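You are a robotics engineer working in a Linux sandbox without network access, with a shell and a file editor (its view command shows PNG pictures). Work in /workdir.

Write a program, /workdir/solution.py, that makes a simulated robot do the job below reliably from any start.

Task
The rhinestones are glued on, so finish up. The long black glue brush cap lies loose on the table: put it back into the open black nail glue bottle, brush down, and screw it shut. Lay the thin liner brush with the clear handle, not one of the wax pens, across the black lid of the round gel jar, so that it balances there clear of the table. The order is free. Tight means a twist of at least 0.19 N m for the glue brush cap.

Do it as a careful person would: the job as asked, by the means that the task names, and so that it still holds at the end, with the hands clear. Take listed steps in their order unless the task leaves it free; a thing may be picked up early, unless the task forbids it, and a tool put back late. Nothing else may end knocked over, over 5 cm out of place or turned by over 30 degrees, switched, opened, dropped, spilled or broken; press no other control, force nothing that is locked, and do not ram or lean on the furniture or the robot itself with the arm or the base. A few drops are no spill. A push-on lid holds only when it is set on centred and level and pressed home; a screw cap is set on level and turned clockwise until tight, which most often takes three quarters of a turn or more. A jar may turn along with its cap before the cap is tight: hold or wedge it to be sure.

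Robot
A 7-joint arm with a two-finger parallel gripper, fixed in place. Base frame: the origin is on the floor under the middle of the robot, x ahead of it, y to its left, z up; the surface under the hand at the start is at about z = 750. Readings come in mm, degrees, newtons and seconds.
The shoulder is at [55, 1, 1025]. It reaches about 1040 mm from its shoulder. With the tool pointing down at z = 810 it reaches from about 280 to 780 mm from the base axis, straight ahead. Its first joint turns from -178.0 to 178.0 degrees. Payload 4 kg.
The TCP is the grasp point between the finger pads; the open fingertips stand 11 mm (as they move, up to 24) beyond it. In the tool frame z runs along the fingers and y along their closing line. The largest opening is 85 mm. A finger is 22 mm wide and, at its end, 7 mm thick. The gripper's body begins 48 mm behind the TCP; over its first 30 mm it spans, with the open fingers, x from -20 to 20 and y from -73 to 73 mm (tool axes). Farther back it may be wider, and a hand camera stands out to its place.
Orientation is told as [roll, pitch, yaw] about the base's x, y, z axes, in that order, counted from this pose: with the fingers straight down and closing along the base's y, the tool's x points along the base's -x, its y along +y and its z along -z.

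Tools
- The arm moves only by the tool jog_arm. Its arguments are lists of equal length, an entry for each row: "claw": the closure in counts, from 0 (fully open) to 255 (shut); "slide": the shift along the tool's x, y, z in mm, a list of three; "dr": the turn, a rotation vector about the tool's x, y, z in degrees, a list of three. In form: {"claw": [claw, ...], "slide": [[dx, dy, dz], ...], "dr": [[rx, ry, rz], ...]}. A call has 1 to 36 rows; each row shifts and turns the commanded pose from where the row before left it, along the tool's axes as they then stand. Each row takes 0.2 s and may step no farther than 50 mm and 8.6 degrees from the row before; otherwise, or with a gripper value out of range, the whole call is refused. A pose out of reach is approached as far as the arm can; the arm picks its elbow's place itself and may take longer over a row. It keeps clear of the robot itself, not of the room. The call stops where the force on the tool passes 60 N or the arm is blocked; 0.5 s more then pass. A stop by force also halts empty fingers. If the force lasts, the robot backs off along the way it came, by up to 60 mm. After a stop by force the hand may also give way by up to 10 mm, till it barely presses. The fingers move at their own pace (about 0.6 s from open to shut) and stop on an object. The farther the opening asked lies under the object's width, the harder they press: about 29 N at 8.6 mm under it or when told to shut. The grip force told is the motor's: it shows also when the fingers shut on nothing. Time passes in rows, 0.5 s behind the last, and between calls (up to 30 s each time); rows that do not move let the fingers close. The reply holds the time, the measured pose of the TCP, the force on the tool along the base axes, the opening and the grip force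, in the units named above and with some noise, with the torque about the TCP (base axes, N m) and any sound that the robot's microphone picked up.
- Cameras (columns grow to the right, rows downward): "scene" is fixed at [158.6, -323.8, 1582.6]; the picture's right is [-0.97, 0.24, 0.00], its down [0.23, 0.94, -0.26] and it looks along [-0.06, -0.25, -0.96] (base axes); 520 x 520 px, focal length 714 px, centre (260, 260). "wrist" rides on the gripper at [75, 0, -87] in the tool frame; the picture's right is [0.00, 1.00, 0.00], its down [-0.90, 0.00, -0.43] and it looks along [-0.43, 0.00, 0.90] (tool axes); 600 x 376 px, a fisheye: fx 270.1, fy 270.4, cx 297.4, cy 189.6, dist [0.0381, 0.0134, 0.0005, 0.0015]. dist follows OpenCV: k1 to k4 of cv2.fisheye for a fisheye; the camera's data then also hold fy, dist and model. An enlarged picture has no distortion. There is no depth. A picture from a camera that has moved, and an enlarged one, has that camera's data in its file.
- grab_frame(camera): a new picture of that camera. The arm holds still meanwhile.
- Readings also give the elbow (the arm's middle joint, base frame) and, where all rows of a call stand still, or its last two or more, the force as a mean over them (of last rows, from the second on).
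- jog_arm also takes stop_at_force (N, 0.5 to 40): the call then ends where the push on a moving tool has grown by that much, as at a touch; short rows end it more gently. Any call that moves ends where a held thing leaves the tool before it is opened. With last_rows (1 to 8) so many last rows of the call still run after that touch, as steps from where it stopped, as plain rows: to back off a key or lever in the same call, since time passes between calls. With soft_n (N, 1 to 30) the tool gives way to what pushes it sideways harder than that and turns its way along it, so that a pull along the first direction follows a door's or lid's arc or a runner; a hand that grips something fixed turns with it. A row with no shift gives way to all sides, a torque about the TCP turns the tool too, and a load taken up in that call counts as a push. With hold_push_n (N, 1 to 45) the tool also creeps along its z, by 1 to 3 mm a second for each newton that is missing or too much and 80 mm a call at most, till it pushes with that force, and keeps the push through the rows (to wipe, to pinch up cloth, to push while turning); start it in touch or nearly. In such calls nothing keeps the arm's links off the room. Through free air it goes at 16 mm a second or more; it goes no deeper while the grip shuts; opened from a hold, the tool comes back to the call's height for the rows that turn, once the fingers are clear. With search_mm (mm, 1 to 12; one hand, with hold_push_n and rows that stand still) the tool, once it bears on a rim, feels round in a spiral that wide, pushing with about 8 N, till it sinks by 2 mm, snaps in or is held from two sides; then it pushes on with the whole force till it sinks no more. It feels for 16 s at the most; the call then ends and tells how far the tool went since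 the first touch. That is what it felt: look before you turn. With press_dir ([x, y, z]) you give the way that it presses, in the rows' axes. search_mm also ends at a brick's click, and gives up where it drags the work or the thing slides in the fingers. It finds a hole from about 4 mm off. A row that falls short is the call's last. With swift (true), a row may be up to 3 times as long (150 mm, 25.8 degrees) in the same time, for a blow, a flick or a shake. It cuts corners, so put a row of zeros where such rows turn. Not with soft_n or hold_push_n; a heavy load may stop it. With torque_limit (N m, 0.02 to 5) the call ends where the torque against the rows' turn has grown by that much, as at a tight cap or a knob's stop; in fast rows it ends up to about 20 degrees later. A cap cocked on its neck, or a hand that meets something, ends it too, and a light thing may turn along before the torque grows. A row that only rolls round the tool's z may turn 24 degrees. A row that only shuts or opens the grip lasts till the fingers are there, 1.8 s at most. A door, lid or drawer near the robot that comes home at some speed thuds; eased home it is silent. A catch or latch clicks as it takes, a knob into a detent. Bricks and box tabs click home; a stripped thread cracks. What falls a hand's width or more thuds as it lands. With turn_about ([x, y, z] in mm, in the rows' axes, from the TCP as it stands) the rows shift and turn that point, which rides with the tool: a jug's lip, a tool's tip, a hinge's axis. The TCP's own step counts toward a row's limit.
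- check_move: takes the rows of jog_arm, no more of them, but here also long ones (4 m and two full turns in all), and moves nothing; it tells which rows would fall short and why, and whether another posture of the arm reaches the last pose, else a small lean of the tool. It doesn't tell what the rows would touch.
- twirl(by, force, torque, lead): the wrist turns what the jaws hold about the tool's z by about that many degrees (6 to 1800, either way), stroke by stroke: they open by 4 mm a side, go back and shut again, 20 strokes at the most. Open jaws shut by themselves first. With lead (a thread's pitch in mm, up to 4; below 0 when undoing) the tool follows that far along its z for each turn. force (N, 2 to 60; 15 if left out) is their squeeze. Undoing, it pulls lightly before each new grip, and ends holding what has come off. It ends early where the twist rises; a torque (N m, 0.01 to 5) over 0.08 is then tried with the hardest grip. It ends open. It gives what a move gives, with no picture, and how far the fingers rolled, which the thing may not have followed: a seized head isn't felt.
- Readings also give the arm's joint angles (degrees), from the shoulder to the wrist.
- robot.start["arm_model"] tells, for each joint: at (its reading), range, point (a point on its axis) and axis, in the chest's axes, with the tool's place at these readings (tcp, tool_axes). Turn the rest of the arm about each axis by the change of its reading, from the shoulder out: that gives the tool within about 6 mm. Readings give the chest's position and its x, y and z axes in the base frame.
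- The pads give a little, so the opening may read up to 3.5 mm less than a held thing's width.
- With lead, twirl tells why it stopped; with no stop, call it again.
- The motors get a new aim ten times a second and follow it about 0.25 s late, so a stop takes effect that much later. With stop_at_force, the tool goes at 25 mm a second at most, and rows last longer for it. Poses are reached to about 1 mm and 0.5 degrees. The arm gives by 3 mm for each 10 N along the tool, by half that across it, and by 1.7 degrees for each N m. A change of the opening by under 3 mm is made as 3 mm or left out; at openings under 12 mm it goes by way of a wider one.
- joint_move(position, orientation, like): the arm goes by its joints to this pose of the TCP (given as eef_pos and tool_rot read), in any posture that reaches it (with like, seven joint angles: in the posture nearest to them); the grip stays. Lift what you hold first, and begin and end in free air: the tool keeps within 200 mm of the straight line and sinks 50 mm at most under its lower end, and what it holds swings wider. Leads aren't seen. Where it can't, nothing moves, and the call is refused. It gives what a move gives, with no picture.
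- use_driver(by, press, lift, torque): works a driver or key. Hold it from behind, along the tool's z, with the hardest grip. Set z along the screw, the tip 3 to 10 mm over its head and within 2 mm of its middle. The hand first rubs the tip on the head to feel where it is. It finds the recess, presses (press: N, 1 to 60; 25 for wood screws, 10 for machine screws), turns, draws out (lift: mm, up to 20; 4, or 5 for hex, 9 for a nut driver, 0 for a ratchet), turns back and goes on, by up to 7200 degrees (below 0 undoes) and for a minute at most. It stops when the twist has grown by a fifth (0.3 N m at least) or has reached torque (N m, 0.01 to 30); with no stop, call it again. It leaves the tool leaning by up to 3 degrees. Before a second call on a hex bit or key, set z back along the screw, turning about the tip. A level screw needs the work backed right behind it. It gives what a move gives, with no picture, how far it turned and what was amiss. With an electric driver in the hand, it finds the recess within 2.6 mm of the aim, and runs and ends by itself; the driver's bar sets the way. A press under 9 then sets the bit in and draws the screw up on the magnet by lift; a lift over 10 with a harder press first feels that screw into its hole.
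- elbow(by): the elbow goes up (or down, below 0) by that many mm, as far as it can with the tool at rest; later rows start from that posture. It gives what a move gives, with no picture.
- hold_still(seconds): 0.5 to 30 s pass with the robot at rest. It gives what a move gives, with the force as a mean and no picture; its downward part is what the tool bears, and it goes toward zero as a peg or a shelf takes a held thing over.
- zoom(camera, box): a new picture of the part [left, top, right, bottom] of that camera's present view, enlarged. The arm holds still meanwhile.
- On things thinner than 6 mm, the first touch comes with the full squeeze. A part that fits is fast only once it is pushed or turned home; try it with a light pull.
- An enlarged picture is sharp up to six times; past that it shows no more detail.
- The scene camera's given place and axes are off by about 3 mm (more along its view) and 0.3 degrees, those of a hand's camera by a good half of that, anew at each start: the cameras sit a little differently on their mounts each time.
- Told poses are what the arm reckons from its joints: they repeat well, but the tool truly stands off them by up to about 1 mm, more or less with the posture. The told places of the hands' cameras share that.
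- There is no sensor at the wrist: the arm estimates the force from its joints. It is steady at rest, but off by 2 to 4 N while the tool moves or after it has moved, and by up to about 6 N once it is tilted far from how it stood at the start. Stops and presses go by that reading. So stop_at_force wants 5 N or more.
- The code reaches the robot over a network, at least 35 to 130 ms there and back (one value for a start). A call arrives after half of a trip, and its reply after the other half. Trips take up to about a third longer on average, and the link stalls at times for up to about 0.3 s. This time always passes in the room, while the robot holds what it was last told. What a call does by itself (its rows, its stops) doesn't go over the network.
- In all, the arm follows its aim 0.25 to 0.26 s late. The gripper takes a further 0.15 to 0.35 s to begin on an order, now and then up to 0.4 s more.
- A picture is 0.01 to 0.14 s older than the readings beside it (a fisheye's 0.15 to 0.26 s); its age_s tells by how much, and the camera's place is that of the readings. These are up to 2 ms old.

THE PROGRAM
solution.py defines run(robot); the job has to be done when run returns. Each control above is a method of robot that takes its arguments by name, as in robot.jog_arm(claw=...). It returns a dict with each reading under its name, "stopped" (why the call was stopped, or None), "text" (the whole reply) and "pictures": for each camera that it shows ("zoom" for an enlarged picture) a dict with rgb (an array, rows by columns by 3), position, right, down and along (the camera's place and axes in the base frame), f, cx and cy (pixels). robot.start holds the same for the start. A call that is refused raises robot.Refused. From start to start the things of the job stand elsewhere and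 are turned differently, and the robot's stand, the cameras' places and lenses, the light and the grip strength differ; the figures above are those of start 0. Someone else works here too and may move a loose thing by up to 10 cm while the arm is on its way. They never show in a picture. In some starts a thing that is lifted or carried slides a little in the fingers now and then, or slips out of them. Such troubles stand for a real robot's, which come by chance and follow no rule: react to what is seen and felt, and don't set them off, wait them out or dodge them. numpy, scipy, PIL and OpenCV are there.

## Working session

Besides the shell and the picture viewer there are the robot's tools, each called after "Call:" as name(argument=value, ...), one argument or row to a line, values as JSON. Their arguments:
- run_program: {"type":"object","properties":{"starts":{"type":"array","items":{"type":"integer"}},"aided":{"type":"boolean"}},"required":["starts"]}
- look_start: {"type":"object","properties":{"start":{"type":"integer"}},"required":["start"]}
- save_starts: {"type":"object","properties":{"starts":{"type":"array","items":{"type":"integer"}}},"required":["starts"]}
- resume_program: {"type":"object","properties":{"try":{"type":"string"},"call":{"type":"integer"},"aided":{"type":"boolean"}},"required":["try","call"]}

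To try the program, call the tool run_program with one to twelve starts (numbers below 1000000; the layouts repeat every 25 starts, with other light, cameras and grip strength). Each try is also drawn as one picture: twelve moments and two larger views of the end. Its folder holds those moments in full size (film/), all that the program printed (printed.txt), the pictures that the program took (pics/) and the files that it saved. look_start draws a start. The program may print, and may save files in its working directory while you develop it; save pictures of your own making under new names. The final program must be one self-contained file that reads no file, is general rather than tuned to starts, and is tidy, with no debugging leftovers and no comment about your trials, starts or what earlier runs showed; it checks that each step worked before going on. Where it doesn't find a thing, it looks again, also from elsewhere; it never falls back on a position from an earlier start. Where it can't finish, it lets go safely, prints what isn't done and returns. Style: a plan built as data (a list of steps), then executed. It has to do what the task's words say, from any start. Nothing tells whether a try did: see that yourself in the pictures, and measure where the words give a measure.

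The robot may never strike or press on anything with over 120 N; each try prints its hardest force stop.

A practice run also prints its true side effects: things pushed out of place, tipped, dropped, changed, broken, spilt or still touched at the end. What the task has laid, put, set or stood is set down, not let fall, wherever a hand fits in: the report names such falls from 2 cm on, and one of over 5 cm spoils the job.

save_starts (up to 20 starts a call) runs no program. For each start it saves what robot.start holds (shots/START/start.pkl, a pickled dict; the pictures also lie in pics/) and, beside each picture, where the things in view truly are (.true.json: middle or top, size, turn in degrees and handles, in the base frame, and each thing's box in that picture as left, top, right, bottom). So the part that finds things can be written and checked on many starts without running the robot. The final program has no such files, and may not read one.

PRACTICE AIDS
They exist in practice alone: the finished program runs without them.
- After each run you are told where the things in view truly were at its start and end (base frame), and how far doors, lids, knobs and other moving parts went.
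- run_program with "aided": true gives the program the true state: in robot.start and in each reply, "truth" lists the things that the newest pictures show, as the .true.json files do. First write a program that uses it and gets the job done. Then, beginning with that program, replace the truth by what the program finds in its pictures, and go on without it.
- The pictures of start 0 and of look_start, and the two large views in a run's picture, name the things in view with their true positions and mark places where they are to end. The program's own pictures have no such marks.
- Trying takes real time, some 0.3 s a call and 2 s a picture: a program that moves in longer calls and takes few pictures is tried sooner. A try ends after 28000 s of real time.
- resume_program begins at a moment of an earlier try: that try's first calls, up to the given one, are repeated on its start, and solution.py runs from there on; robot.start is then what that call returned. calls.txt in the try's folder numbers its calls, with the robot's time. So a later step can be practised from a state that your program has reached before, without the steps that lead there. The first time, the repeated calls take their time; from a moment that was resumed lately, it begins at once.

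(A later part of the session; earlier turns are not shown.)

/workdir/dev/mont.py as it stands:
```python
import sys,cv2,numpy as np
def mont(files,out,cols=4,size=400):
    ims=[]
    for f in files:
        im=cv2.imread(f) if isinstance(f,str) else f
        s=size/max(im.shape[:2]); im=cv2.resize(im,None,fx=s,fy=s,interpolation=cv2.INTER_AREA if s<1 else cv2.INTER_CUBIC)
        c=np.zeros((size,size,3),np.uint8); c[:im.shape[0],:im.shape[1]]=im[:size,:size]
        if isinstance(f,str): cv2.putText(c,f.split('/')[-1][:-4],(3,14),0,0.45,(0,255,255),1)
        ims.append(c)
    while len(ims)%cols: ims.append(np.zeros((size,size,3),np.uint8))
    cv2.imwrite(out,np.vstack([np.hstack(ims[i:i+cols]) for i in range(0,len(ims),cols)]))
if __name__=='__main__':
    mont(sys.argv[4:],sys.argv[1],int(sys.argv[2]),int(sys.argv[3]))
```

Call:
run_program(
  starts=[4,5,6,7,9,14],
  aided=true,
)

```text
start 4: the program ran to its end; ended at 518 s after 308 calls; force stops 0; side effects: none; picture: runs/032_start4/film.png
truly, at the start (base frame, mm): nail glue bottle middle [327.0, -387.0, 778.0], turned -45.0 degrees; liner brush middle [463.0, -349.0, 755.0], turned -22.0 degrees; gel jar lid middle [503.0, -410.0, 789.0], turned 45.0 degrees; primer brush cap middle [394.0, -360.0, 787.0], turned 53.0 degrees; glue brush cap middle [564.0, -239.0, 759.0], turned 45.0 degrees; pearl wax pen middle [551.0, -128.0, 755.0], turned -22.0 degrees; primer bottle middle [394.0, -360.0, 774.0], turned 53.0 degrees; builder gel jar middle [503.0, -410.0, 770.0], turned 45.0 degrees; cotton swab middle [359.0, -329.0, 752.0], turned 147.0 degrees; blue wax pen middle [381.0, -373.0, 756.0], turned 142.0 degrees; coiled cord middle [365.0, -208.0, 678.0]; quilted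 arm rest middle [677.0, -443.0, 772.0]; paper towel middle [763.0, -183.0, 751.0], its own corners [[839.0, -159.0, 750.0], [839.0, -159.0, 751.0], [791.0, -258.0, 751.0], [791.0, -258.0, 750.0]], 53% lying open; nail drill handpiece middle [680.0, 23.0, 766.0], turned 45.0 degrees; handpiece cradle middle [682.0, 25.0, 761.0], turned 45.0 degrees; drill power switch middle [256.0, -513.0, 822.0], turned to -13.0 degrees (shut -13.0, open 13.0)
truly, at the end (base frame, mm): nail glue bottle middle [326.0, -388.0, 778.0], turned 16.0 degrees; liner brush middle [508.0, -407.0, 800.0], turned 38.0 degrees; gel jar lid middle [503.0, -410.0, 789.0], turned 45.0 degrees; builder gel jar middle [503.0, -410.0, 770.0], turned 45.0 degrees; primer brush cap middle [394.0, -360.0, 787.0], turned 53.0 degrees; glue brush cap middle [326.0, -388.0, 803.0], turned 54.0 degrees; primer bottle middle [394.0, -360.0, 774.0], turned 53.0 degrees; blue wax pen middle [381.0, -373.0, 756.0], turned 142.0 degrees; quilted arm rest middle [677.0, -443.0, 772.0]; cotton swab middle [359.0, -329.0, 752.0], turned 147.0 degrees; drill power switch middle [256.0, -513.0, 822.0], turned to -13.0 degrees (shut -13.0, open 13.0); direction slider middle [221.0, -490.0, 825.0], slid to 0.0 (shut 0.0, open 14.0); speed dial middle [212.0, -554.0, 826.0], turned to 0.0 degrees (shut 0.0, open 270.0); nail drill control box middle [216.0, -527.0, 785.0], turned 45.0 degrees; gel curing lamp middle [421.0, -746.0, 800.0], turned 45.0 degrees; pearl wax pen middle [551.0, -128.0, 755.0], turned -22.0 degrees
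truly, parts that move: drill power switch turns from -13 (shut) to 13 (open) degrees: -13 at the start, -13 to -13 on the way, -13 at the end; direction slider slides from 0 (shut) to 14 (open) mm: 0 at the start, 0 to 0 on the way, 0 at the end; speed dial turns from 0 (shut) to 270 (open) degrees: 0 at the start, 0 to 0 on the way, 0 at the end; ninety second button slides from 0 (shut) to 2 (open) mm: -0 at the start, -0 to -0 on the way, -0 at the end; dust collector switch turns from -13 (shut) to 13 (open) degrees: -13 at the start, -13 to -13 on the way, -13 at the end; sanding band turns from 0 (shut) to 360 (open) degrees: -0 at the start, -0 to -0 on the way, -0 at the end
134.5 s0.83>  C[564, -237, 759]t90 B[328, -387]y-45t0
156 -- make room 
156 -- take the cap 
156 cap grip 13 15.00 5.30 
162   recognise cap <[576.13 -249.27 759.00] 134.5 s0.71>  C[564, -237, 759]t90 B[328, -387]y-45t0
164 touch 749.35 [0.30 0.00 0.00] 
166 grip 18.00 
168 -- aim the cap 
177 hover [-13.00 47.00 2.00 113.00 -106.00 -78.00 20.00] 
178 held 0.80 [-1.03 0.30 1.10] [-1.49 0.41 -0.68] 18.00  C[327, -386, 894]t0 B[328, -387]y-45t0 rel29
180 held 0.77 [-0.44 -0.33 0.80] [-0.53 -0.19 0.46] 18.00  C[328, -386, 861]t1 B[328, -387]y-45t0 rel29
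180 bottle in view 0.60 [0.19 0.29] 
181 -- set the cap on 
182 peck [0.00 0.00] -1.66 [-0.29 -0.26] 
183 bottle in view 0.62 [-0.32 -0.29]  C[327, -386, 811]t1 B[327, -387]y-45t1 rel29
186 -- find the cap's top 
198 top [326.91 -387.42 858.75] 0.27  C[327, -387, 810]t0 B[327, -387]y-45t0 rel29
198 -- screw the cap down 
209 top [326.78 -387.02 856.34] 0.32  C[327, -387, 808]t0 B[327, -387]y-61t0 rel165
220 top [327.32 -387.45 853.99] 0.65  C[327, -387, 806]t0 B[327, -387]y-65t0 rel289
231 top [326.79 -387.75 851.86] 0.42  C[327, -388, 803]t0 B[327, -388]y-73t0 rel57
242 top [326.82 -386.67 851.40] 0.24  C[327, -387, 803]t0 B[327, -387]y52t0 rel53
242 -- tighten the cap 
252 pressed -1.20 44.00 [0.88 -1.23 22.50] 469.77 
257    ! [] stopped in row 3: the torque grew by the amount asked; the commanded pose is now the measured one
257 tight True 1.60 43.10 [0.38 -0.53 23.10] 
263 top [325.92 -387.71 851.37] 0.05  C[326, -388, 803]t0 B[326, -388]y16t0 rel38
263 -- survey again 
275 -- find the jar  C[326, -388, 803]t0 B[326, -388]y16t0 rel38
278   recognise jar <[502.63 -410.07 795.00] 0.0 s0.89>  C[326, -388, 803]t0 B[326, -388]y16t0 rel38
278 -- find the liner 
281   recognise liner <[461.23 -347.57 754.50] -22.5 s0.83>  C[326, -388, 803]t0 B[326, -388]y16t0 rel38
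281 -- take the liner 
281 liner grip -5 0.00 -0.95 
286   recognise liner <[461.83 -347.87 754.50] -22.0 s0.79>  C[326, -388, 803]t0 B[326, -388]y16t0 rel38
289 touch 749.87 [0.60 -0.30 0.00] 
291 grip 9.10 
293 -- lay the liner 
293 laying 0.67 
297   recognise jar <[502.63 -410.47 795.00] 0.0 s0.56>  C[326, -388, 803]t0 B[326, -388]y16t0 rel38
297   recognise laid liner [NO <[507.13 -399.34 829.49] 31.5 s0.45>] 
297 in hand None 9.10 
299 set down [0.46 -0.01 -0.10] 
304 -- check the liner 
308   recognise laid liner <[507.13 -406.97 799.50] 38.0 s0.81>  C[326, -388, 803]t0 B[326, -388]y16t0 rel38
308 check [0.86 0.66 4.50] 
Done.
cpu 43 calls 308

start 5: the program ran to its end; ended at 415 s after 338 calls; force stops 0; side effects: glue bottle tipped; glue bottle was pushed out of place; picture: runs/032_start5/film.png
truly, at the start (base frame, mm): nail glue bottle middle [656.0, -327.0, 778.0], turned 91.0 degrees; liner brush middle [427.0, -471.0, 755.0], turned 164.0 degrees; gel jar lid middle [574.0, -410.0, 789.0], turned 45.0 degrees; direction slider middle [292.0, -490.0, 825.0], slid to 0.0 (shut 0.0, open 14.0); drill power switch middle [326.0, -513.0, 822.0], turned to -13.0 degrees (shut -13.0, open 13.0); speed dial middle [283.0, -554.0, 826.0], turned to 0.0 degrees (shut 0.0, open 270.0); primer brush cap middle [465.0, -360.0, 787.0], turned 53.0 degrees; nail drill control box middle [286.0, -527.0, 785.0], turned 45.0 degrees; cotton swab middle [429.0, -329.0, 752.0], turned 147.0 degrees; primer bottle middle [465.0, -360.0, 774.0], turned 53.0 degrees; blue wax pen middle [452.0, -373.0, 756.0], turned 142.0 degrees; builder gel jar middle [574.0, -410.0, 770.0], turned 45.0 degrees; coiled cord middle [436.0, -208.0, 678.0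]
truly, at the end (base frame, mm): nail glue bottle middle [612.0, -217.0, 762.0], turned 43.0 degrees; liner brush middle [570.0, -413.0, 800.0], turned -151.0 degrees; gel jar lid middle [574.0, -410.0, 789.0], turned 45.0 degrees; primer brush cap middle [465.0, -360.0, 787.0], turned 53.0 degrees; builder gel jar middle [574.0, -410.0, 770.0], turned 45.0 degrees; primer bottle middle [465.0, -360.0, 774.0], turned 53.0 degrees; blue wax pen middle [452.0, -373.0, 756.0], turned 142.0 degrees; cotton swab middle [429.0, -329.0, 752.0], turned 147.0 degrees; glue brush cap middle [634.0, -240.0, 761.0], turned 44.0 degrees; quilted arm rest middle [748.0, -443.0, 772.0]; drill power switch middle [326.0, -513.0, 822.0], turned to -13.0 degrees (shut -13.0, open 13.0); direction slider middle [292.0, -490.0, 825.0], slid to 0.0 (shut 0.0, open 14.0); nail drill control box middle [286.0, -527.0, 785.0], turned 45.0 degrees; pearl wax pen middle [622.0, -128.0, 755.0], turned -22.0 degrees; coiled cord middle [436.0, -208.0, 678.0]; ninety second button middle [559.0, -757.0, 850.0], slid to -0.0 (shut 0.0, open 2.0)
truly, parts that move: direction slider slides from 0 (shut) to 14 (open) mm: 0 at the start, 0 to 0 on the way, 0 at the end; drill power switch turns from -13 (shut) to 13 (open) degrees: -13 at the start, -13 to -13 on the way, -13 at the end; speed dial turns from 0 (shut) to 270 (open) degrees: 0 at the start, 0 to 0 on the way, 0 at the end; ninety second button slides from 0 (shut) to 2 (open) mm: -0 at the start, -0 to -0 on the way, -0 at the end; sixty second button slides from 0 (shut) to 2 (open) mm: -0 at the start, -0 to -0 on the way, -0 at the end; thirty second button slides from 0 (shut) to 2 (open) mm: -0 at the start, -0 to -0 on the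 way, -0 at the end; sanding band turns from 0 (shut) to 360 (open) degrees: -0 at the start, -0 to -0 on the way, -0 at the end; dust collector switch turns from -13 (shut) to 13 (open) degrees: -13 at the start, -13 to -13 on the way, -13 at the end
612, -217]y43t92
226   recognise bottle [NO <[463.58 -351.87 780.00] 0.0 s0.65>]  C[634, -240, 761]t92 B[612, -217]y43t92
230   recognise bottle [NO <[558.58 -409.37 780.00] 0.0 s0.38>]  C[634, -240, 761]t92 B[612, -217]y43t92
233   recognise bottle [NO <[290.88 -560.87 780.00] 0.0 s0.31>]  B[612, -217]y43t92 L[427, -471, 755]y164t0
238   recognise bottle [NO <[602.68 -211.77 780.00] 0.0 s0.67>]  C[634, -240, 761]t92 B[612, -217]y43t92
find the bottle: no bottle in sight
240 -- find the cap's top 
255   recognise sticker [NO <[276.58 -527.77 851.00] 0.0 s0.47>]  B[612, -217]y43t92 L[427, -471, 755]y164t0
258   recognise sticker [NO <[318.48 -507.17 851.00] 0.0 s0.30>]  B[612, -217]y43t92 L[427, -471, 755]y164t0
261   recognise sticker [NO <[266.08 -537.97 851.00] 0.0 s0.47>]  B[612, -217]y43t92 L[427, -471, 755]y164t0
264   recognise sticker [NO <[270.58 -534.07 851.00] 0.0 s0.46>]  B[612, -217]y43t92 L[427, -471, 755]y164t0
find the cap's top: no sticker in sight
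267 -- survey  B[612, -217]y43t92 L[427, -471, 755]y164t0
279 -- find the bottle  C[634, -240, 761]t92 B[612, -217]y43t92
282   recognise bottle [NO <[606.28 -203.27 780.00] 0.0 s0.48>]  C[634, -240, 761]t92 B[612, -217]y43t92
285   recognise bottle [NO <[459.98 -361.27 780.00] 0.0 s0.68>]  C[634, -240, 761]t92 B[612, -217]y43t92
289   recognise bottle [NO <[347.78 -258.67 780.00] 0.0 s0.26>]  C[634, -240, 761]t92 B[612, -217]y43t92
find the bottle: no bottle in sight
292 -- survey again  C[634, -240, 761]t92 B[612, -217]y43t92
305 -- find the jar  C[634, -240, 761]t92 B[612, -217]y43t92
308   recognise jar <[574.18 -410.47 795.00] 0.0 s0.72>  C[634, -240, 761]t92 B[612, -217]y43t92
308 -- find the liner 
311   recognise liner <[430.08 -472.07 754.50] 164.5 s0.75>  C[634, -240, 761]t92 B[612, -217]y43t92
311 -- take the liner 
311 liner grip -5 0.00 -0.81 
316   recognise liner <[428.38 -472.07 754.50] 164.5 s0.72>  C[634, -240, 761]t92 B[612, -217]y43t92
318 touch 750.16 [-1.70 0.00 0.00] 
320 grip 9.20 
322 -- lay the liner 
322 laying 0.50 
326   recognise jar <[574.18 -411.07 795.00] 0.0 s0.48>  C[634, -240, 761]t92 B[612, -217]y43t92
326   recognise laid liner <[569.17 -413.36 829.62] -151.0 s0.69> 
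326 in hand [-1.36 0.38 -0.00] 9.20 
329 set down [0.23 -0.29 0.10] 
334 -- check the liner 
338   recognise laid liner <[570.68 -413.87 799.50] -151.0 s0.81>  C[634, -240, 761]t92 B[612, -217]y43t92
338 check [0.54 -0.56 4.50] 
Not done: the cap screwed tight on the glue bottle
cpu 41 calls 338

start 6: the program ran to its end; ended at 310 s after 184 calls; force stops 0; side effects: none; picture: runs/032_start6/film.png
truly, at the start (base frame, mm): nail glue bottle middle [300.0, -462.0, 778.0], turned 135.0 degrees; liner brush middle [407.0, -294.0, 755.0], turned -163.0 degrees; gel jar lid middle [432.0, -410.0, 789.0], turned 45.0 degrees; nail drill handpiece middle [610.0, 22.0, 766.0], turned 45.0 degrees; handpiece cradle middle [612.0, 25.0, 761.0], turned 45.0 degrees; sanding band middle [669.0, 82.0, 766.0], turned to -0.0 degrees (shut 0.0, open 360.0); pearl wax pen middle [480.0, -128.0, 755.0], turned -22.0 degrees; cherry brush cap middle [778.0, 49.0, 789.0], turned 31.0 degrees; cotton swab middle [757.0, -61.0, 752.0], turned 59.0 degrees; cherry polish bottle middle [778.0, 49.0, 774.0], turned 31.0 degrees; paper towel middle [692.0, -183.0, 751.0], its own corners [[769.0, -159.0, 750.0], [768.0, -159.0, 751.0], [720.0, -258.0, 751.0], [720.0, -258.0, 750.0]], 53% lying open; rose brush cap middle [819.0, 79.0, 789.0], turned 39.0 degrees; cotton swab middle [776.0, -69.0, 752.0], turned 40.0 degrees; glue brush cap middle [493.0, -239.0, 759.0], turned 45.0 degrees; nail dust brush middle [838.0, -4.0, 792.0], turned 45.0 degrees; cotton swab middle [785.0, -85.0, 752.0], turned 53.0 degrees
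truly, at the end (base frame, mm): nail glue bottle middle [299.0, -463.0, 778.0], turned -162.0 degrees; liner brush middle [428.0, -412.0, 800.0], turned -148.0 degrees; gel jar lid middle [432.0, -410.0, 789.0], turned 45.0 degrees; glue brush cap middle [299.0, -463.0, 803.0], turned 35.0 degrees; primer brush cap middle [324.0, -360.0, 787.0], turned 53.0 degrees; builder gel jar middle [432.0, -410.0, 770.0], turned 45.0 degrees; primer bottle middle [324.0, -360.0, 774.0], turned 53.0 degrees; blue wax pen middle [310.0, -373.0, 756.0], turned 142.0 degrees; cotton swab middle [288.0, -329.0, 752.0], turned 147.0 degrees; quilted arm rest middle [606.0, -443.0, 772.0]; drill power switch middle [185.0, -513.0, 822.0], turned to -13.0 degrees (shut -13.0, open 13.0); direction slider middle [151.0, -490.0, 825.0], slid to 0.0 (shut 0.0, open 14.0); nail drill control box middle [145.0, -527.0, 785.0], turned 45.0 degrees; ninety second button middle [417.0, -757.0, 850.0], slid to -0.0 (shut 0.0, open 2.0); gel curing lamp middle [350.0, -746.0, 800.0], turned 45.0 degrees; pearl wax pen middle [480.0, -128.0, 755.0], turned -22.0 degrees
truly, parts that move: sanding band turns from 0 (shut) to 360 (open) degrees: -0 at the start, -0 to -0 on the way, -0 at the end; drill power switch turns from -13 (shut) to 13 (open) degrees: -13 at the start, -13 to -13 on the way, -13 at the end; direction slider slides from 0 (shut) to 14 (open) mm: 0 at the start, 0 to 0 on the way, 0 at the end; speed dial turns from 0 (shut) to 270 (open) degrees: 0 at the start, 0 to 0 on the way, 0 at the end; ninety second button slides from 0 (shut) to 2 (open) mm: -0 at the start, -0 to -0 on the way, -0 at the end
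93, -239, 759]t90 B[300, -462]y135t0
 35 touch 749.49 [0.00 0.70 0.00] 
 37 grip 18.10 
 39 -- aim the cap 
 48 hover [-25.00 46.00 2.00 106.00 -106.00 -74.00 30.00] 
 49 held 0.80 [-0.21 0.21 6.54] [-1.75 0.60 1.93] 18.10  C[299, -464, 894]t1 B[300, -462]y135t0 rel190
 52 held 0.80 [0.40 -0.07 -0.49] [0.51 -0.09 -0.14] 18.10  C[301, -461, 863]t1 B[300, -462]y135t0 rel190
 52 bottle in view 0.53 [0.26 0.05] 
 53 -- set the cap on 
 54 peck [0.00 0.00] 1.94 [0.03 -0.23] 
 55 bottle in view 0.59 [0.42 0.42]  C[301, -461, 814]t2 B[300, -462]y135t0 rel189
 55 miss [0.40 0.63] 
 58 peck [0 -1] -2.16 [-0.39 -1.02] 
 59 bottle in view 0.64 [-0.29 -0.81]  C[301, -462, 811]t1 B[300, -463]y135t1 rel190
 63 -- find the cap's top 
 75 top [300.04 -463.02 858.85] 0.38  C[300, -463, 810]t0 B[300, -463]y135t0 rel190
 75 -- screw the cap down 
 85 top [299.97 -463.06 856.07] 0.22  C[300, -463, 808]t0 B[300, -463]y127t0 rel318
 96 top [300.92 -462.71 853.86] 0.41  C[300, -463, 806]t0 B[300, -463]y123t0 rel82
106 top [301.06 -461.99 851.32] 0.24  C[301, -462, 803]t0 B[301, -462]y109t0 rel217
118 top [299.73 -460.42 851.60] 0.41  C[299, -461, 803]t0 B[299, -461]y-128t0 rel213
118 -- tighten the cap 
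129 pressed -1.00 44.30 [1.07 -1.08 22.30] 519.26 
134    ! [] stopped in row 3: the torque grew by the amount asked; the commanded pose is now the measured one
134 tight True 1.30 45.10 [-0.03 -1.98 23.30] 
140 top [298.89 -462.57 851.42] 0.07  C[299, -463, 803]t0 B[299, -463]y-162t0 rel197
140 -- survey again 
152 -- find the jar  C[299, -463, 803]t0 B[299, -463]y-162t0 rel197
155   recognise jar <[431.75 -410.14 795.00] 0.0 s0.87>  C[299, -463, 803]t0 B[299, -463]y-162t0 rel197
155 -- find the liner 
158   recognise liner <[408.75 -292.84 754.50] -163.5 s0.77>  C[299, -463, 803]t0 B[299, -463]y-162t0 rel197
158 -- take the liner 
158 liner grip -5 0.00 -0.56 
163   recognise liner <[406.65 -293.54 754.50] -163.5 s0.81>  C[299, -463, 803]t0 B[299, -463]y-162t0 rel197
165 touch 749.80 [-2.10 -0.70 0.00] 
167 grip 9.10 
169 -- lay the liner 
169 laying 0.17 
173   recognise jar <[431.75 -410.74 795.00] 0.0 s0.53>  C[299, -463, 803]t0 B[299, -463]y-162t0 rel197
173   recognise laid liner <[427.03 -412.55 829.50] -149.0 s0.68> 
173 in hand [-0.55 0.13 0.00] 8.70 
175 set down [0.65 -0.28 -0.40] 
180 -- check the liner 
184   recognise laid liner <[428.55 -412.14 799.50] -148.5 s0.82>  C[299, -463, 803]t0 B[299, -463]y-162t0 rel197
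184 check [0.74 1.01 4.50] 
Done.
cpu 33 calls 184

start 7: the program ran to its end; ended at 315 s after 184 calls; force stops 0; side effects: none; picture: runs/032_start7/film.png
truly, at the start (base frame, mm): nail glue bottle middle [193.0, -632.0, 778.0], turned -92.0 degrees; liner brush middle [146.0, -597.0, 755.0], turned 95.0 degrees; gel jar lid middle [66.0, -646.0, 789.0], turned 0.0 degrees; direction slider middle [-190.0, -503.0, 825.0], slid to 0.0 (shut 0.0, open 14.0); drill power switch middle [-182.0, -543.0, 822.0], turned to -13.0 degrees (shut -13.0, open 13.0); speed dial middle [-241.0, -542.0, 826.0], turned to 0.0 degrees (shut 0.0, open 270.0); nail drill control box middle [-220.0, -525.0, 785.0], turned 0.0 degrees; primer brush cap middle [25.0, -533.0, 787.0], turned 8.0 degrees; cotton swab middle [21.0, -486.0, 752.0], turned 102.0 degrees; blue wax pen middle [6.0, -533.0, 756.0], turned 97.0 degrees; primer bottle middle [25.0, -533.0, 774.0], turned 8.0 degrees
truly, at the end (base frame, mm): nail glue bottle middle [190.0, -633.0, 778.0], turned -32.0 degrees; liner brush middle [59.0, -645.0, 800.0], turned 170.0 degrees; gel jar lid middle [66.0, -646.0, 789.0], turned 0.0 degrees; primer brush cap middle [25.0, -533.0, 787.0], turned 8.0 degrees; builder gel jar middle [66.0, -646.0, 770.0], turned 0.0 degrees; glue brush cap middle [190.0, -633.0, 803.0], turned 82.0 degrees; primer bottle middle [25.0, -533.0, 774.0], turned 8.0 degrees; blue wax pen middle [6.0, -533.0, 756.0], turned 97.0 degrees; cotton swab middle [21.0, -486.0, 752.0], turned 102.0 degrees; quilted arm rest middle [166.0, -792.0, 772.0]; drill power switch middle [-182.0, -543.0, 822.0], turned to -13.0 degrees (shut -13.0, open 13.0); direction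 slider middle [-190.0, -503.0, 825.0], slid to 0.0 (shut 0.0, open 14.0); speed dial middle [-241.0, -542.0, 826.0], turned to 0.0 degrees (shut 0.0, open 270.0); nail drill control box middle [-220.0, -525.0, 785.0], turned 0.0 degrees; gel curing lamp middle [-230.0, -825.0, 800.0], turned 0.0 degrees; pearl wax pen middle [299.0, -480.0, 755.0], turned -67.0 degrees
truly, parts that move: direction slider slides from 0 (shut) to 14 (open) mm: 0 at the start, 0 to 0 on the way, 0 at the end; drill power switch turns from -13 (shut) to 13 (open) degrees: -13 at the start, -13 to -13 on the way, -13 at the end; speed dial turns from 0 (shut) to 270 (open) degrees: 0 at the start, 0 to 0 on the way, 0 at the end; ninety second button slides from 0 (shut) to 2 (open) mm: -0 at the start, -0 to -0 on the way, -0 at the end; sixty second button slides from 0 (shut) to 2 (open) mm: -0 at the start, -0 to -0 on the way, -0 at the end; thirty second button slides from 0 (shut) to 2 (open) mm: -0 at the start, -0 to -0 on the way, -0 at the end; dust collector switch turns from -13 (shut) to 13 (open) degrees: -13 at the start, -13 to -13 on the way, -13 at the end; sanding band turns from 0 (shut) to 360 (open) degrees: -0 at the start, -0 to -0 on the way, -0 at the end
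[230, -567, 759]t90 B[193, -632]y-92t0
 25 -- make room 
 25 -- take the cap 
 25 cap grip 18 5.00 15.64 
 30   recognise cap <[229.67 -585.74 759.00] 89.0 s0.68>  C[230, -567, 759]t90 B[193, -632]y-92t0
 32 touch 749.70 [0.00 -0.30 0.00] 
 34 grip 18.00 
 36 -- aim the cap 
 45 hover [-79.00 55.00 -0.00 129.00 0.00 -89.00 0.00] 
 46 held 0.85 [-0.65 -0.02 -0.74] [-0.43 -0.06 1.51] 18.00  C[192, -632, 894]t0 B[193, -632]y-92t0 rel103
 49 held 0.75 [-0.20 0.03 0.55] [-0.28 -0.12 -0.20] 18.00  C[192, -632, 860]t1 B[193, -632]y-92t0 rel103
 49 bottle in view 0.42 [0.86 -0.88] 
 50 -- set the cap on 
 51 peck [0.00 0.00] -0.12 [1.23 -0.52] 
 52 bottle in view 0.55 [1.22 -0.17]  C[193, -632, 810]t1 B[193, -632]y-92t1 rel103
 55 -- find the cap's top 
 68 top [193.18 -631.33 857.88] 0.15  C[193, -631, 810]t0 B[193, -631]y-92t0 rel103
 68 -- screw the cap down 
 80 top [193.00 -631.72 855.02] 0.24  C[193, -631, 808]t0 B[193, -631]y-97t0 rel228
 91 top [192.88 -631.68 853.31] 0.24  C[193, -632, 806]t0 B[193, -632]y-103t0 rel354
105 top [191.03 -631.18 851.37] 0.22  C[191, -631, 803]t0 B[191, -631]y-116t0 rel128
118 top [190.58 -633.16 850.92] 0.25  C[191, -633, 803]t0 B[191, -633]y5t0 rel127
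118 -- tighten the cap 
129 pressed 1.10 41.90 [0.32 -0.44 23.18] 646.51 
134    ! [] stopped in row 3: the torque grew by the amount asked; the commanded pose is now the measured one
134 tight True 1.20 41.50 [0.62 -0.54 23.78] 
140 top [190.33 -633.47 850.69] 0.02  C[190, -633, 803]t0 B[190, -633]y-32t0 rel114
140 -- survey again 
152 -- find the jar  C[190, -633, 803]t0 B[190, -633]y-32t0 rel114
155   recognise jar <[65.67 -645.54 795.00] 0.0 s0.76>  C[190, -633, 803]t0 B[190, -633]y-32t0 rel114
155 -- find the liner 
158   recognise liner <[145.77 -596.84 754.50] 94.5 s0.67>  C[190, -633, 803]t0 B[190, -633]y-32t0 rel114
158 -- take the liner 
158 liner grip -5 6.00 1.00 
163   recognise liner <[146.47 -597.84 754.50] 95.0 s0.66>  C[190, -633, 803]t0 B[190, -633]y-32t0 rel114
165 touch 750.08 [0.70 -1.00 0.00] 
167 grip 9.20 
169 -- lay the liner 
169 laying 0.83 
173   recognise jar <[65.27 -645.54 795.00] 0.0 s0.52>  C[190, -633, 803]t0 B[190, -633]y-32t0 rel114
173   recognise laid liner [NO <[61.68 -651.46 829.50] 175.5 s0.45>] 
173 in hand None 9.20 
175 set down [0.06 -0.50 -0.00] 
180 -- check the liner 
184   recognise laid liner <[59.27 -644.84 799.50] 170.0 s0.82>  C[190, -633, 803]t0 B[190, -633]y-32t0 rel114
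184 check [-1.45 -0.10 4.50] 
Done.
cpu 34 calls 184

start 9: the program ran to its end; ended at 328 s after 182 calls; force stops 0; side effects: none; picture: runs/032_start9/film.png
truly, at the start (base frame, mm): nail glue bottle middle [414.0, -344.0, 778.0], turned 55.0 degrees; liner brush middle [383.0, -542.0, 755.0], turned 32.0 degrees; gel jar lid middle [467.0, -446.0, 789.0], turned 45.0 degrees; pearl wax pen middle [516.0, -163.0, 755.0], turned -22.0 degrees; nail drill handpiece middle [645.0, -13.0, 766.0], turned 45.0 degrees; handpiece cradle middle [647.0, -11.0, 761.0], turned 45.0 degrees; sanding band middle [705.0, 47.0, 766.0], turned to -0.0 degrees (shut 0.0, open 360.0); glue brush cap middle [529.0, -274.0, 759.0], turned 45.0 degrees; cherry brush cap middle [813.0, 14.0, 789.0], turned 31.0 degrees; paper towel middle [728.0, -218.0, 751.0], its own corners [[804.0, -195.0, 750.0], [804.0, -194.0, 751.0], [755.0, -293.0, 751.0], [755.0, -293.0, 750.0]], 53% lying open; primer brush cap middle [359.0, -395.0, 787.0], turned 53.0 degrees
truly, at the end (base frame, mm): nail glue bottle middle [416.0, -348.0, 778.0], turned 115.0 degrees; liner brush middle [471.0, -443.0, 800.0], turned 32.0 degrees; gel jar lid middle [467.0, -445.0, 789.0], turned 45.0 degrees; glue brush cap middle [416.0, -348.0, 803.0], turned 74.0 degrees; primer brush cap middle [359.0, -395.0, 787.0], turned 53.0 degrees; builder gel jar middle [467.0, -445.0, 770.0], turned 45.0 degrees; primer bottle middle [359.0, -395.0, 774.0], turned 53.0 degrees; blue wax pen middle [345.0, -408.0, 756.0], turned 142.0 degrees; cotton swab middle [323.0, -364.0, 752.0], turned 147.0 degrees; quilted arm rest middle [642.0, -478.0, 772.0]; drill power switch middle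 [220.0, -548.0, 822.0], turned to -13.0 degrees (shut -13.0, open 13.0); direction slider middle [186.0, -525.0, 825.0], slid to 0.0 (shut 0.0, open 14.0); speed dial middle [177.0, -589.0, 826.0], turned to 0.0 degrees (shut 0.0, open 270.0); nail drill control box middle [180.0, -562.0, 785.0], turned 45.0 degrees; ninety second button middle [452.0, -792.0, 850.0], slid to -0.0 (shut 0.0, open 2.0); gel curing lamp middle [385.0, -781.0, 800.0], turned 45.0 degrees
truly, parts that move: sanding band turns from 0 (shut) to 360 (open) degrees: -0 at the start, -0 to -0 on the way, -0 at the end; direction slider slides from 0 (shut) to 14 (open) mm: 0 at the start, 0 to 0 on the way, 0 at the end; drill power switch turns from -13 (shut) to 13 (open) degrees: -13 at the start, -13 to -13 on the way, -13 at the end; speed dial turns from 0 (shut) to 270 (open) degrees: 0 at the start, 0 to 0 on the way, 0 at the end; ninety second button slides from 0 (shut) to 2 (open) mm: -0 at the start, -0 to -0 on the way, -0 at the end
9, -274, 759]t90 B[414, -344]y55t0
 29 -- make room 
 29 -- take the cap 
 29 cap grip 13 15.00 3.74 
 36   recognise cap <[541.79 -286.56 759.00] 134.5 s0.68>  C[529, -274, 759]t90 B[414, -344]y55t0
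 38 touch 748.57 [1.10 -0.70 0.00] 
 40 grip 18.50 
 42 -- aim the cap 
 51 hover [-3.00 44.00 3.00 131.00 -80.00 -72.00 5.00] 
 52 held 0.67 [-2.64 0.51 3.13] [-3.12 -0.07 1.26] 17.90  C[413, -345, 893]t0 B[414, -344]y55t0 rel310
 54 held 0.68 [0.07 -0.13 -0.04] [0.08 -0.22 -0.01] 17.90  C[413, -343, 863]t1 B[414, -344]y55t0 rel310
 54 bottle in view 0.57 [0.39 -0.27] 
 55 -- set the cap on 
 56 peck [0.00 0.00] -2.30 [0.19 -0.89] 
 57 bottle in view 0.55 [0.12 -0.75]  C[414, -344, 811]t1 B[413, -345]y55t1 rel310
 61 -- find the cap's top 
 72 top [413.55 -344.70 858.11] 0.28  C[413, -345, 810]t0 B[413, -345]y55t0 rel310
 72 -- screw the cap down 
 85 top [413.15 -344.63 855.44] 0.28  C[413, -345, 808]t0 B[413, -345]y50t0 rel75
 95 top [413.98 -345.73 853.29] 0.56  C[413, -346, 806]t0 B[413, -346]y38t0 rel207
105 top [414.66 -346.23 850.77] 0.27  C[414, -347, 803]t0 B[414, -347]y28t0 rel337
116 top [416.00 -345.42 850.64] 0.22  C[416, -346, 803]t0 B[416, -346]y151t0 rel334
116 -- tighten the cap 
125 pressed -1.30 43.70 [1.30 -0.98 22.76] 496.17 
130    ! [] stopped in row 3: the torque grew by the amount asked; the commanded pose is now the measured one
130 tight True 1.50 43.10 [-0.00 -0.58 23.56] 
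136 top [415.82 -347.06 851.58] 0.05  C[416, -348, 803]t0 B[416, -348]y115t0 rel319
136 -- survey again 
148 -- find the jar  C[416, -348, 803]t0 B[416, -348]y115t0 rel319
151   recognise jar <[467.29 -444.76 795.00] 0.0 s0.72>  C[416, -348, 803]t0 B[416, -348]y115t0 rel319
151 -- find the liner 
155   recognise liner <[381.39 -542.16 754.50] 32.0 s0.60>  C[416, -348, 803]t0 B[416, -348]y115t0 rel319
155 -- take the liner 
155 liner grip -5 0.00 -0.03 
160   recognise liner <[382.89 -540.66 754.50] 32.0 s0.53>  C[416, -348, 803]t0 B[416, -348]y115t0 rel319
162 touch 748.92 [1.50 1.50 0.00] 
164 grip 9.10 
166 -- lay the liner 
166 laying 0.00 
171   recognise jar <[467.69 -444.36 795.00] 0.0 s0.38>  C[416, -348, 803]t0 B[416, -348]y115t0 rel319
171   recognise laid liner <[472.59 -441.32 829.81] 32.0 s0.65> 
171 in hand [-1.14 -0.24 -0.00] 8.80 
173 set down [0.85 -0.19 -0.69] 
178 -- check the liner 
182   recognise laid liner <[471.49 -442.26 799.50] 31.5 s0.81>  C[416, -348, 803]t0 B[416, -348]y115t0 rel319
182 check [-0.14 -0.31 4.50] 
Done.
cpu 32 calls 182

start 14: the program ran to its end; ended at 369 s after 212 calls; force stops 0; side effects: none; picture: runs/032_start14/film.png
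truly, at the start (base frame, mm): nail glue bottle middle [193.0, -541.0, 778.0], turned 166.0 degrees; liner brush middle [253.0, -694.0, 755.0], turned 5.0 degrees; gel jar lid middle [66.0, -696.0, 789.0], turned 0.0 degrees; primer brush cap middle [25.0, -583.0, 787.0], turned 8.0 degrees; primer bottle middle [25.0, -583.0, 774.0], turned 8.0 degrees; cotton swab middle [21.0, -536.0, 752.0], turned 102.0 degrees; blue wax pen middle [6.0, -583.0, 756.0], turned 97.0 degrees; pearl wax pen middle [299.0, -530.0, 755.0], turned -67.0 degrees; glue brush cap middle [230.0, -617.0, 759.0], turned 0.0 degrees; coiled cord middle [111.0, -455.0, 678.0]; builder gel jar middle [66.0, -696.0, 770.0], turned 0.0 degrees; direction slider middle [-190.0, -553.0, 825.0], slid to 0.0 (shut 0.0, open 14.0); drill power switch middle [-182.0, -593.0, 822.0], turned to -13.0 degrees (shut -13.0, open 13.0)
truly, at the end (base frame, mm): nail glue bottle middle [192.0, -540.0, 778.0], turned -143.0 degrees; liner brush middle [68.0, -697.0, 800.0], turned -11.0 degrees; gel jar lid middle [66.0, -696.0, 789.0], turned 0.0 degrees; builder gel jar middle [66.0, -696.0, 770.0], turned 0.0 degrees; primer brush cap middle [25.0, -583.0, 787.0], turned 8.0 degrees; primer bottle middle [25.0, -583.0, 774.0], turned 8.0 degrees; blue wax pen middle [6.0, -583.0, 756.0], turned 97.0 degrees; glue brush cap middle [192.0, -540.0, 803.0], turned 42.0 degrees; cotton swab middle [21.0, -536.0, 752.0], turned 102.0 degrees; quilted arm rest middle [166.0, -842.0, 772.0]; drill power switch middle [-182.0, -593.0, 822.0], turned to -13.0 degrees (shut -13.0, open 13.0); direction slider middle [-190.0, -553.0, 825.0], slid to 0.0 (shut 0.0, open 14.0); speed dial middle [-241.0, -592.0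, 826.0], turned to 0.0 degrees (shut 0.0, open 270.0); nail drill control box middle [-220.0, -575.0, 785.0], turned 0.0 degrees; gel curing lamp middle [-230.0, -875.0, 800.0], turned 0.0 degrees; pearl wax pen middle [299.0, -530.0, 755.0], turned -67.0 degrees
truly, parts that move: direction slider slides from 0 (shut) to 14 (open) mm: 0 at the start, 0 to 0 on the way, 0 at the end; drill power switch turns from -13 (shut) to 13 (open) degrees: -13 at the start, -13 to -13 on the way, -13 at the end; speed dial turns from 0 (shut) to 270 (open) degrees: 0 at the start, 0 to 0 on the way, 0 at the end; dust collector switch turns from -13 (shut) to 13 (open) degrees: -13 at the start, -13 to -13 on the way, -13 at the end; sanding band turns from 0 (shut) to 360 (open) degrees: -0 at the start, -0 to -0 on the way, -0 at the end
le in view 0.36 [0.03 -0.25] 
 53 -- set the cap on 
 54 peck [0.00 0.00] -0.60 [0.12 0.29] 
 55 bottle in view 0.60 [-0.33 0.18]  C[193, -540, 810]t1 B[193, -541]y165t1 rel177
 58 -- find the cap's top 
 70 top [193.02 -541.62 857.84] 0.46  C[193, -541, 810]t0 B[193, -541]y165t0 rel177
 70 -- screw the cap down 
 81 top [194.01 -541.55 855.88] 0.42  C[194, -541, 808]t0 B[194, -541]y162t0 rel300
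 92 top [192.91 -540.75 853.23] 0.40  C[193, -540, 806]t0 B[193, -540]y158t0 rel65
103 top [193.26 -540.11 851.05] 0.40  C[193, -540, 803]t0 B[193, -540]y141t0 rel202
116 top [192.48 -539.81 851.33] 0.27  C[192, -540, 803]t0 B[192, -540]y-97t0 rel201
116 -- tighten the cap 
126 pressed 1.50 46.20 [0.82 -1.29 22.37] 556.00 
132    ! [] stopped in row 3: the torque grew by the amount asked; the commanded pose is now the measured one
132 tight True 12.90 44.20 [0.22 -0.29 23.17] 
138 top [192.09 -540.27 851.33] 0.44  C[192, -540, 803]t0 B[192, -540]y-143t0 rel185
138 -- survey again 
150 -- find the jar  C[192, -540, 803]t0 B[192, -540]y-143t0 rel185
153   recognise jar <[65.34 -695.87 795.00] 0.0 s0.77>  C[192, -540, 803]t0 B[192, -540]y-143t0 rel185
153 -- find the liner 
157   recognise liner <[252.04 -694.17 754.50] 4.5 s0.83>  C[192, -540, 803]t0 B[192, -540]y-143t0 rel185
157 -- take the liner 
157 liner grip -5 0.00 -0.18 
163   recognise liner <[252.14 -694.57 754.50] 4.5 s0.82>  C[192, -540, 803]t0 B[192, -540]y-143t0 rel185
take the liner: the fingers did not come down on the table
169 -- survey again 
180 -- find the jar  C[192, -540, 803]t0 B[192, -540]y-143t0 rel185
183   recognise jar <[65.44 -695.87 795.00] 0.0 s0.77>  C[192, -540, 803]t0 B[192, -540]y-143t0 rel185
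183 -- find the liner 
186   recognise liner <[252.94 -694.07 754.50] 4.5 s0.84>  C[192, -540, 803]t0 B[192, -540]y-143t0 rel185
186 -- take the liner 
186 liner grip -5 0.00 -0.18 
191   recognise liner <[252.34 -694.47 754.50] 4.5 s0.82>  C[192, -540, 803]t0 B[192, -540]y-143t0 rel185
193 touch 749.68 [-0.60 -0.40 0.00] 
195 grip 9.20 
197 -- lay the liner 
197 laying 0.17 
201   recognise jar <[65.04 -695.87 795.00] 0.0 s0.53>  C[192, -540, 803]t0 B[192, -540]y-143t0 rel185
201   recognise laid liner <[72.64 -697.44 829.02] -10.5 s0.69> 
201 in hand [2.37 0.67 0.02] 8.80 
203 set down [0.39 -0.45 0.00] 
208 -- check the liner 
212   recognise laid liner <[68.24 -697.67 799.50] -11.0 s0.81>  C[192, -540, 803]t0 B[192, -540]y-143t0 rel185
212 check [-1.34 -0.92 4.50] 
Done.
cpu 44 calls 212
```

```bash
cd /workdir && head -60 runs/032_start5/printed.txt | cut -c1-170; echo; head -62 runs/032_start4/printed.txt | tail -52 | cut -c1-170
```

```text
  0 -- survey 
 13 -- find the bottle  C[635, -239, 759]t90 B[656, -327]y91t0
 17   recognise bottle <[657.28 -325.97 780.00] 0.0 s0.93>  C[635, -239, 759]t90 B[656, -327]y91t0
 17 -- gauge the bottle 
 20   recognise bottle <[655.68 -326.57 780.00] 0.0 s0.91>  C[635, -239, 759]t90 B[656, -327]y91t0
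 23   recognise bottle <[657.28 -329.37 780.00] 0.0 s0.91>  C[635, -239, 759]t90 B[656, -327]y91t0
 23 bottle 656.93 -327.18 [0.04 1.21 0.94] 
 23 -- find the cap 
 27   recognise cap <[647.78 -251.57 759.00] 134.5 s0.77>  C[635, -239, 759]t90 B[656, -327]y91t0
 27 -- make room 
 27 -- take the cap 
 27 cap grip 13 10.00 4.93 
 33   recognise cap <[648.48 -252.57 759.00] 134.5 s0.66>  C[635, -239, 759]t90 B[656, -327]y91t0
 35 touch 749.89 [0.70 -1.00 0.00] 
 37 grip 17.90 
 39 -- aim the cap 
 48 hover [-28.00 49.00 0.00 124.00 -0.00 -72.00 -1.00] 
 49 held 0.74 [-0.53 0.23 0.29] [-0.46 0.10 0.67] 17.90  C[656, -327, 892]t0 B[656, -327]y91t0 rel329
 51 held 0.67 [0.44 -0.06 -0.77] [0.53 -0.20 -0.30] 17.90  C[656, -327, 859]t0 B[656, -327]y91t0 rel329
 51 bottle in view 0.49 [1.53 -0.58] 
 52 -- set the cap on 
 53 peck [0.00 0.00] 6.50 [3.09 -0.75] 
 54 bottle in view 0.59 [1.49 -0.68]  C[659, -328, 815]t0 B[657, -327]y91t1 rel329
 54 miss [2.73 -0.69] 
 57 peck [-3 1] 2.39 [-0.19 0.27] 
 58 bottle in view 0.64 [1.03 -0.68]  C[656, -326, 810]t0 B[656, -327]y91t0 rel329
 58 miss [-2.43 1.61] 
 61 peck [-2 0] 2.19 [0.41 -1.03] 
 62 bottle in view 0.65 [1.67 -1.97]  C[657, -328, 810]t0 B[657, -328]y91t0 rel329
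 62 miss [-2.59 1.66] 
 65 peck [-1 -1] 2.32 [2.18 -1.87] 
 66 bottle in view 0.62 [3.20 -2.64]  C[658, -329, 810]t0 B[658, -329]y91t0 rel329
 66 miss [-2.28 1.46] 
 69 peck [0 -2] 2.09 [2.71 -2.13] 
 70 bottle in view 0.65 [3.78 -2.94]  C[659, -329, 810]t0 B[659, -329]y91t0 rel329
 70 miss [-2.46 1.56] 
 73 peck [1 -3] 2.19 [3.91 -4.33] 
 74 bottle in view 0.60 [4.94 -5.10]  C[660, -331, 810]t0 B[660, -331]y91t0 rel329
 74 miss [-2.36 1.49] 
 77 peck [2 -4] 2.21 [5.29 -4.86] 
 78 bottle in view 0.20 [4.52 -3.83]  C[661, -332, 810]t0 B[661, -332]y91t0 rel329
 78 miss [-0.54 -0.31] 
 81 peck [3 -4] 2.19 [5.83 -5.11] 
 82 bottle in view 0.15 [4.43 -3.37]  C[662, -332, 810]t0 B[662, -332]y91t0 rel329
set the cap on: the bottle is no longer there
 98 set down [0.10 -0.70 0.40] 
104 -- survey 
116 -- find the bottle  C[634, -240, 761]t92 B[612, -217]y43t92
119   recognise bottle [NO <[606.68 -202.87 780.00] 0.0 s0.47>]  C[634, -240, 761]t92 B[612, -217]y43t92
122   recognise bottle [NO <[459.58 -361.27 780.00] 0.0 s0.68>]  C[634, -240, 761]t92 B[612, -217]y43t92
126   recognise bottle [NO <[337.18 -473.17 780.00] 0.0 s0.18>]  B[612, -217]y43t92 L[427, -471, 755]y164t0
find the bottle: no bottle in sight
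128 -- find the cap's top 
143   recognise sticker [NO <[267.08 -528.37 851.00] 0.0 s0.44>]  B[612, -217]y43t92 L[427, -471, 755]y164t0
146   recognise sticker [NO <[259.58 -535.37 851.00] 0.0 s0.47>]  B[612, -217]y43t92 L[427, -471, 755]y164t0
149   recognise sticker [NO <[328.18 -511.37 851.00] 0.0 s0.34>]  B[612, -217]y43t92 L[427, -471, 755]y164t0
152   recognise sticker [NO <[255.08 -538.47 851.00] 0.0 s0.48>]  B[612, -217]y43t92 L[427, -471, 755]y164t0
find the cap's top: no sticker in sight
155 -- survey  B[612, -217]y43t92 L[427, -471, 755]y164t0
166 -- find the bottle  C[634, -240, 761]t92 B[612, -217]y43t92

 29 -- make room 
 29 -- take the cap 
 29 cap grip 13 15.00 5.15 
 35   recognise cap <[575.83 -250.27 759.00] 135.0 s0.69>  C[564, -239, 759]t90 B[327, -387]y-45t0
 37 touch 749.32 [0.00 0.50 0.00] 
 39 grip 18.00 
 41 -- aim the cap 
 51 hover [-13.00 47.00 2.00 113.00 -106.00 -78.00 20.00] 
 52 held 0.77 [0.17 0.27 0.76] [-0.45 0.13 -1.65] 18.00  C[327, -387, 895]t0 B[327, -387]y-45t0 rel24
 54 held 0.76 [-0.49 -0.05 0.72] [-0.58 0.29 0.37] 18.00  C[327, -387, 862]t1 B[327, -387]y-45t0 rel24
 54 bottle in view 0.51 [0.15 0.91] 
 55 -- set the cap on 
 56 peck [0.00 0.00] 3.21 [-0.22 -0.20] 
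 57 bottle in view 0.64 [0.50 0.70]  C[328, -385, 814]t1 B[327, -387]y-45t0 rel28
 57 miss [-0.36 -0.19] 
 60 peck [1 0] 3.27 [0.82 0.07] 
 61 bottle in view 0.61 [0.10 0.62]  C[329, -385, 814]t1 B[327, -387]y-45t0 rel28
 61 miss [1.04 0.12] 
 64 peck [0 1] 3.57 [-0.28 0.49] 
 65 bottle in view 0.65 [0.19 0.66]  C[328, -385, 814]t1 B[327, -387]y-45t0 rel28
 65 miss [-0.22 0.34] 
 68 peck [1 1] 3.67 [0.55 0.71] 
 69 bottle in view 0.60 [0.39 0.86]  C[329, -385, 814]t1 B[327, -387]y-45t0 rel28
 69 miss [0.39 0.29] 
 72 peck [-1 0] 3.67 [-1.12 0.09] 
 73 bottle in view 0.58 [0.28 0.63]  C[327, -385, 815]t1 B[327, -387]y-45t0 rel28
 73 miss [-1.18 -0.10] 
 76 peck [-1 1] 3.47 [-0.93 1.00] 
 77 bottle in view 0.58 [0.40 0.84]  C[327, -384, 814]t1 B[327, -387]y-45t0 rel28
 77 miss [-1.06 0.72] 
 80 peck [0 0] 3.64 [-0.32 0.21] 
 81 bottle in view 0.65 [0.13 0.74]  C[328, -385, 814]t1 B[327, -387]y-45t0 rel28
 81 miss [-0.22 -0.06] 
 84 peck [0 -1] 3.64 [-0.07 -1.57] 
 85 bottle in view 0.62 [0.34 0.37]  C[328, -387, 814]t1 B[327, -387]y-45t0 rel28
 85 miss [-0.17 -1.46] 
 88 peck [1 -1] 3.54 [0.53 -0.72] 
 89 bottle in view 0.61 [0.26 0.69]  C[329, -386, 814]t1 B[327, -387]y-45t0 rel28
 89 miss [0.53 -0.88] 
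 92 peck [1 0] 4.14 [0.55 -1.23] 
 93 bottle in view 0.59 [0.05 0.24]  C[329, -386, 815]t1 B[327, -387]y-45t0 rel28
 93 miss [0.60 -1.27] 
 96 peck [0 1] 3.40 [-0.35 0.23] 
 97 bottle in view 0.65 [0.25 0.44]  C[328, -385, 814]t1 B[327, -387]y-45t0 rel28
 97 miss [-0.30 0.40] 
100 peck [0 2] 3.61 [-0.59 0.71] 
101 bottle in view 0.62 [0.33 0.32]  C[327, -385, 814]t0 B[327, -387]y-45t0 rel28
101 miss [-0.68 0.87] 
104 peck [1 2] 3.67 [0.47 0.72] 
105 bottle in view 0.65 [0.38 0.72]  C[329, -385, 814]t1 B[327, -387]y-45t0 rel28
105 miss [0.31 0.45] 
108 peck [1 1] 3.57 [0.22 0.77] 
```

```bash
cd /workdir && python3 dev/mont.py /tmp/m.png 4 480 runs/032_start5/dbg_049_1.png runs/032_start5/dbg_051_2.png runs/032_start5/dbg_054_4.png runs/032_start5/dbg_058_5.png runs/032_start4/dbg_052_1.png runs/032_start4/dbg_054_2.png runs/032_start4/dbg_057_4.png runs/032_start4/dbg_183_*.png; grep -l search_mm dev/*.py runs/*/solution.py
```

```text
dev/e5.py
runs/009_start0/solution.py
```

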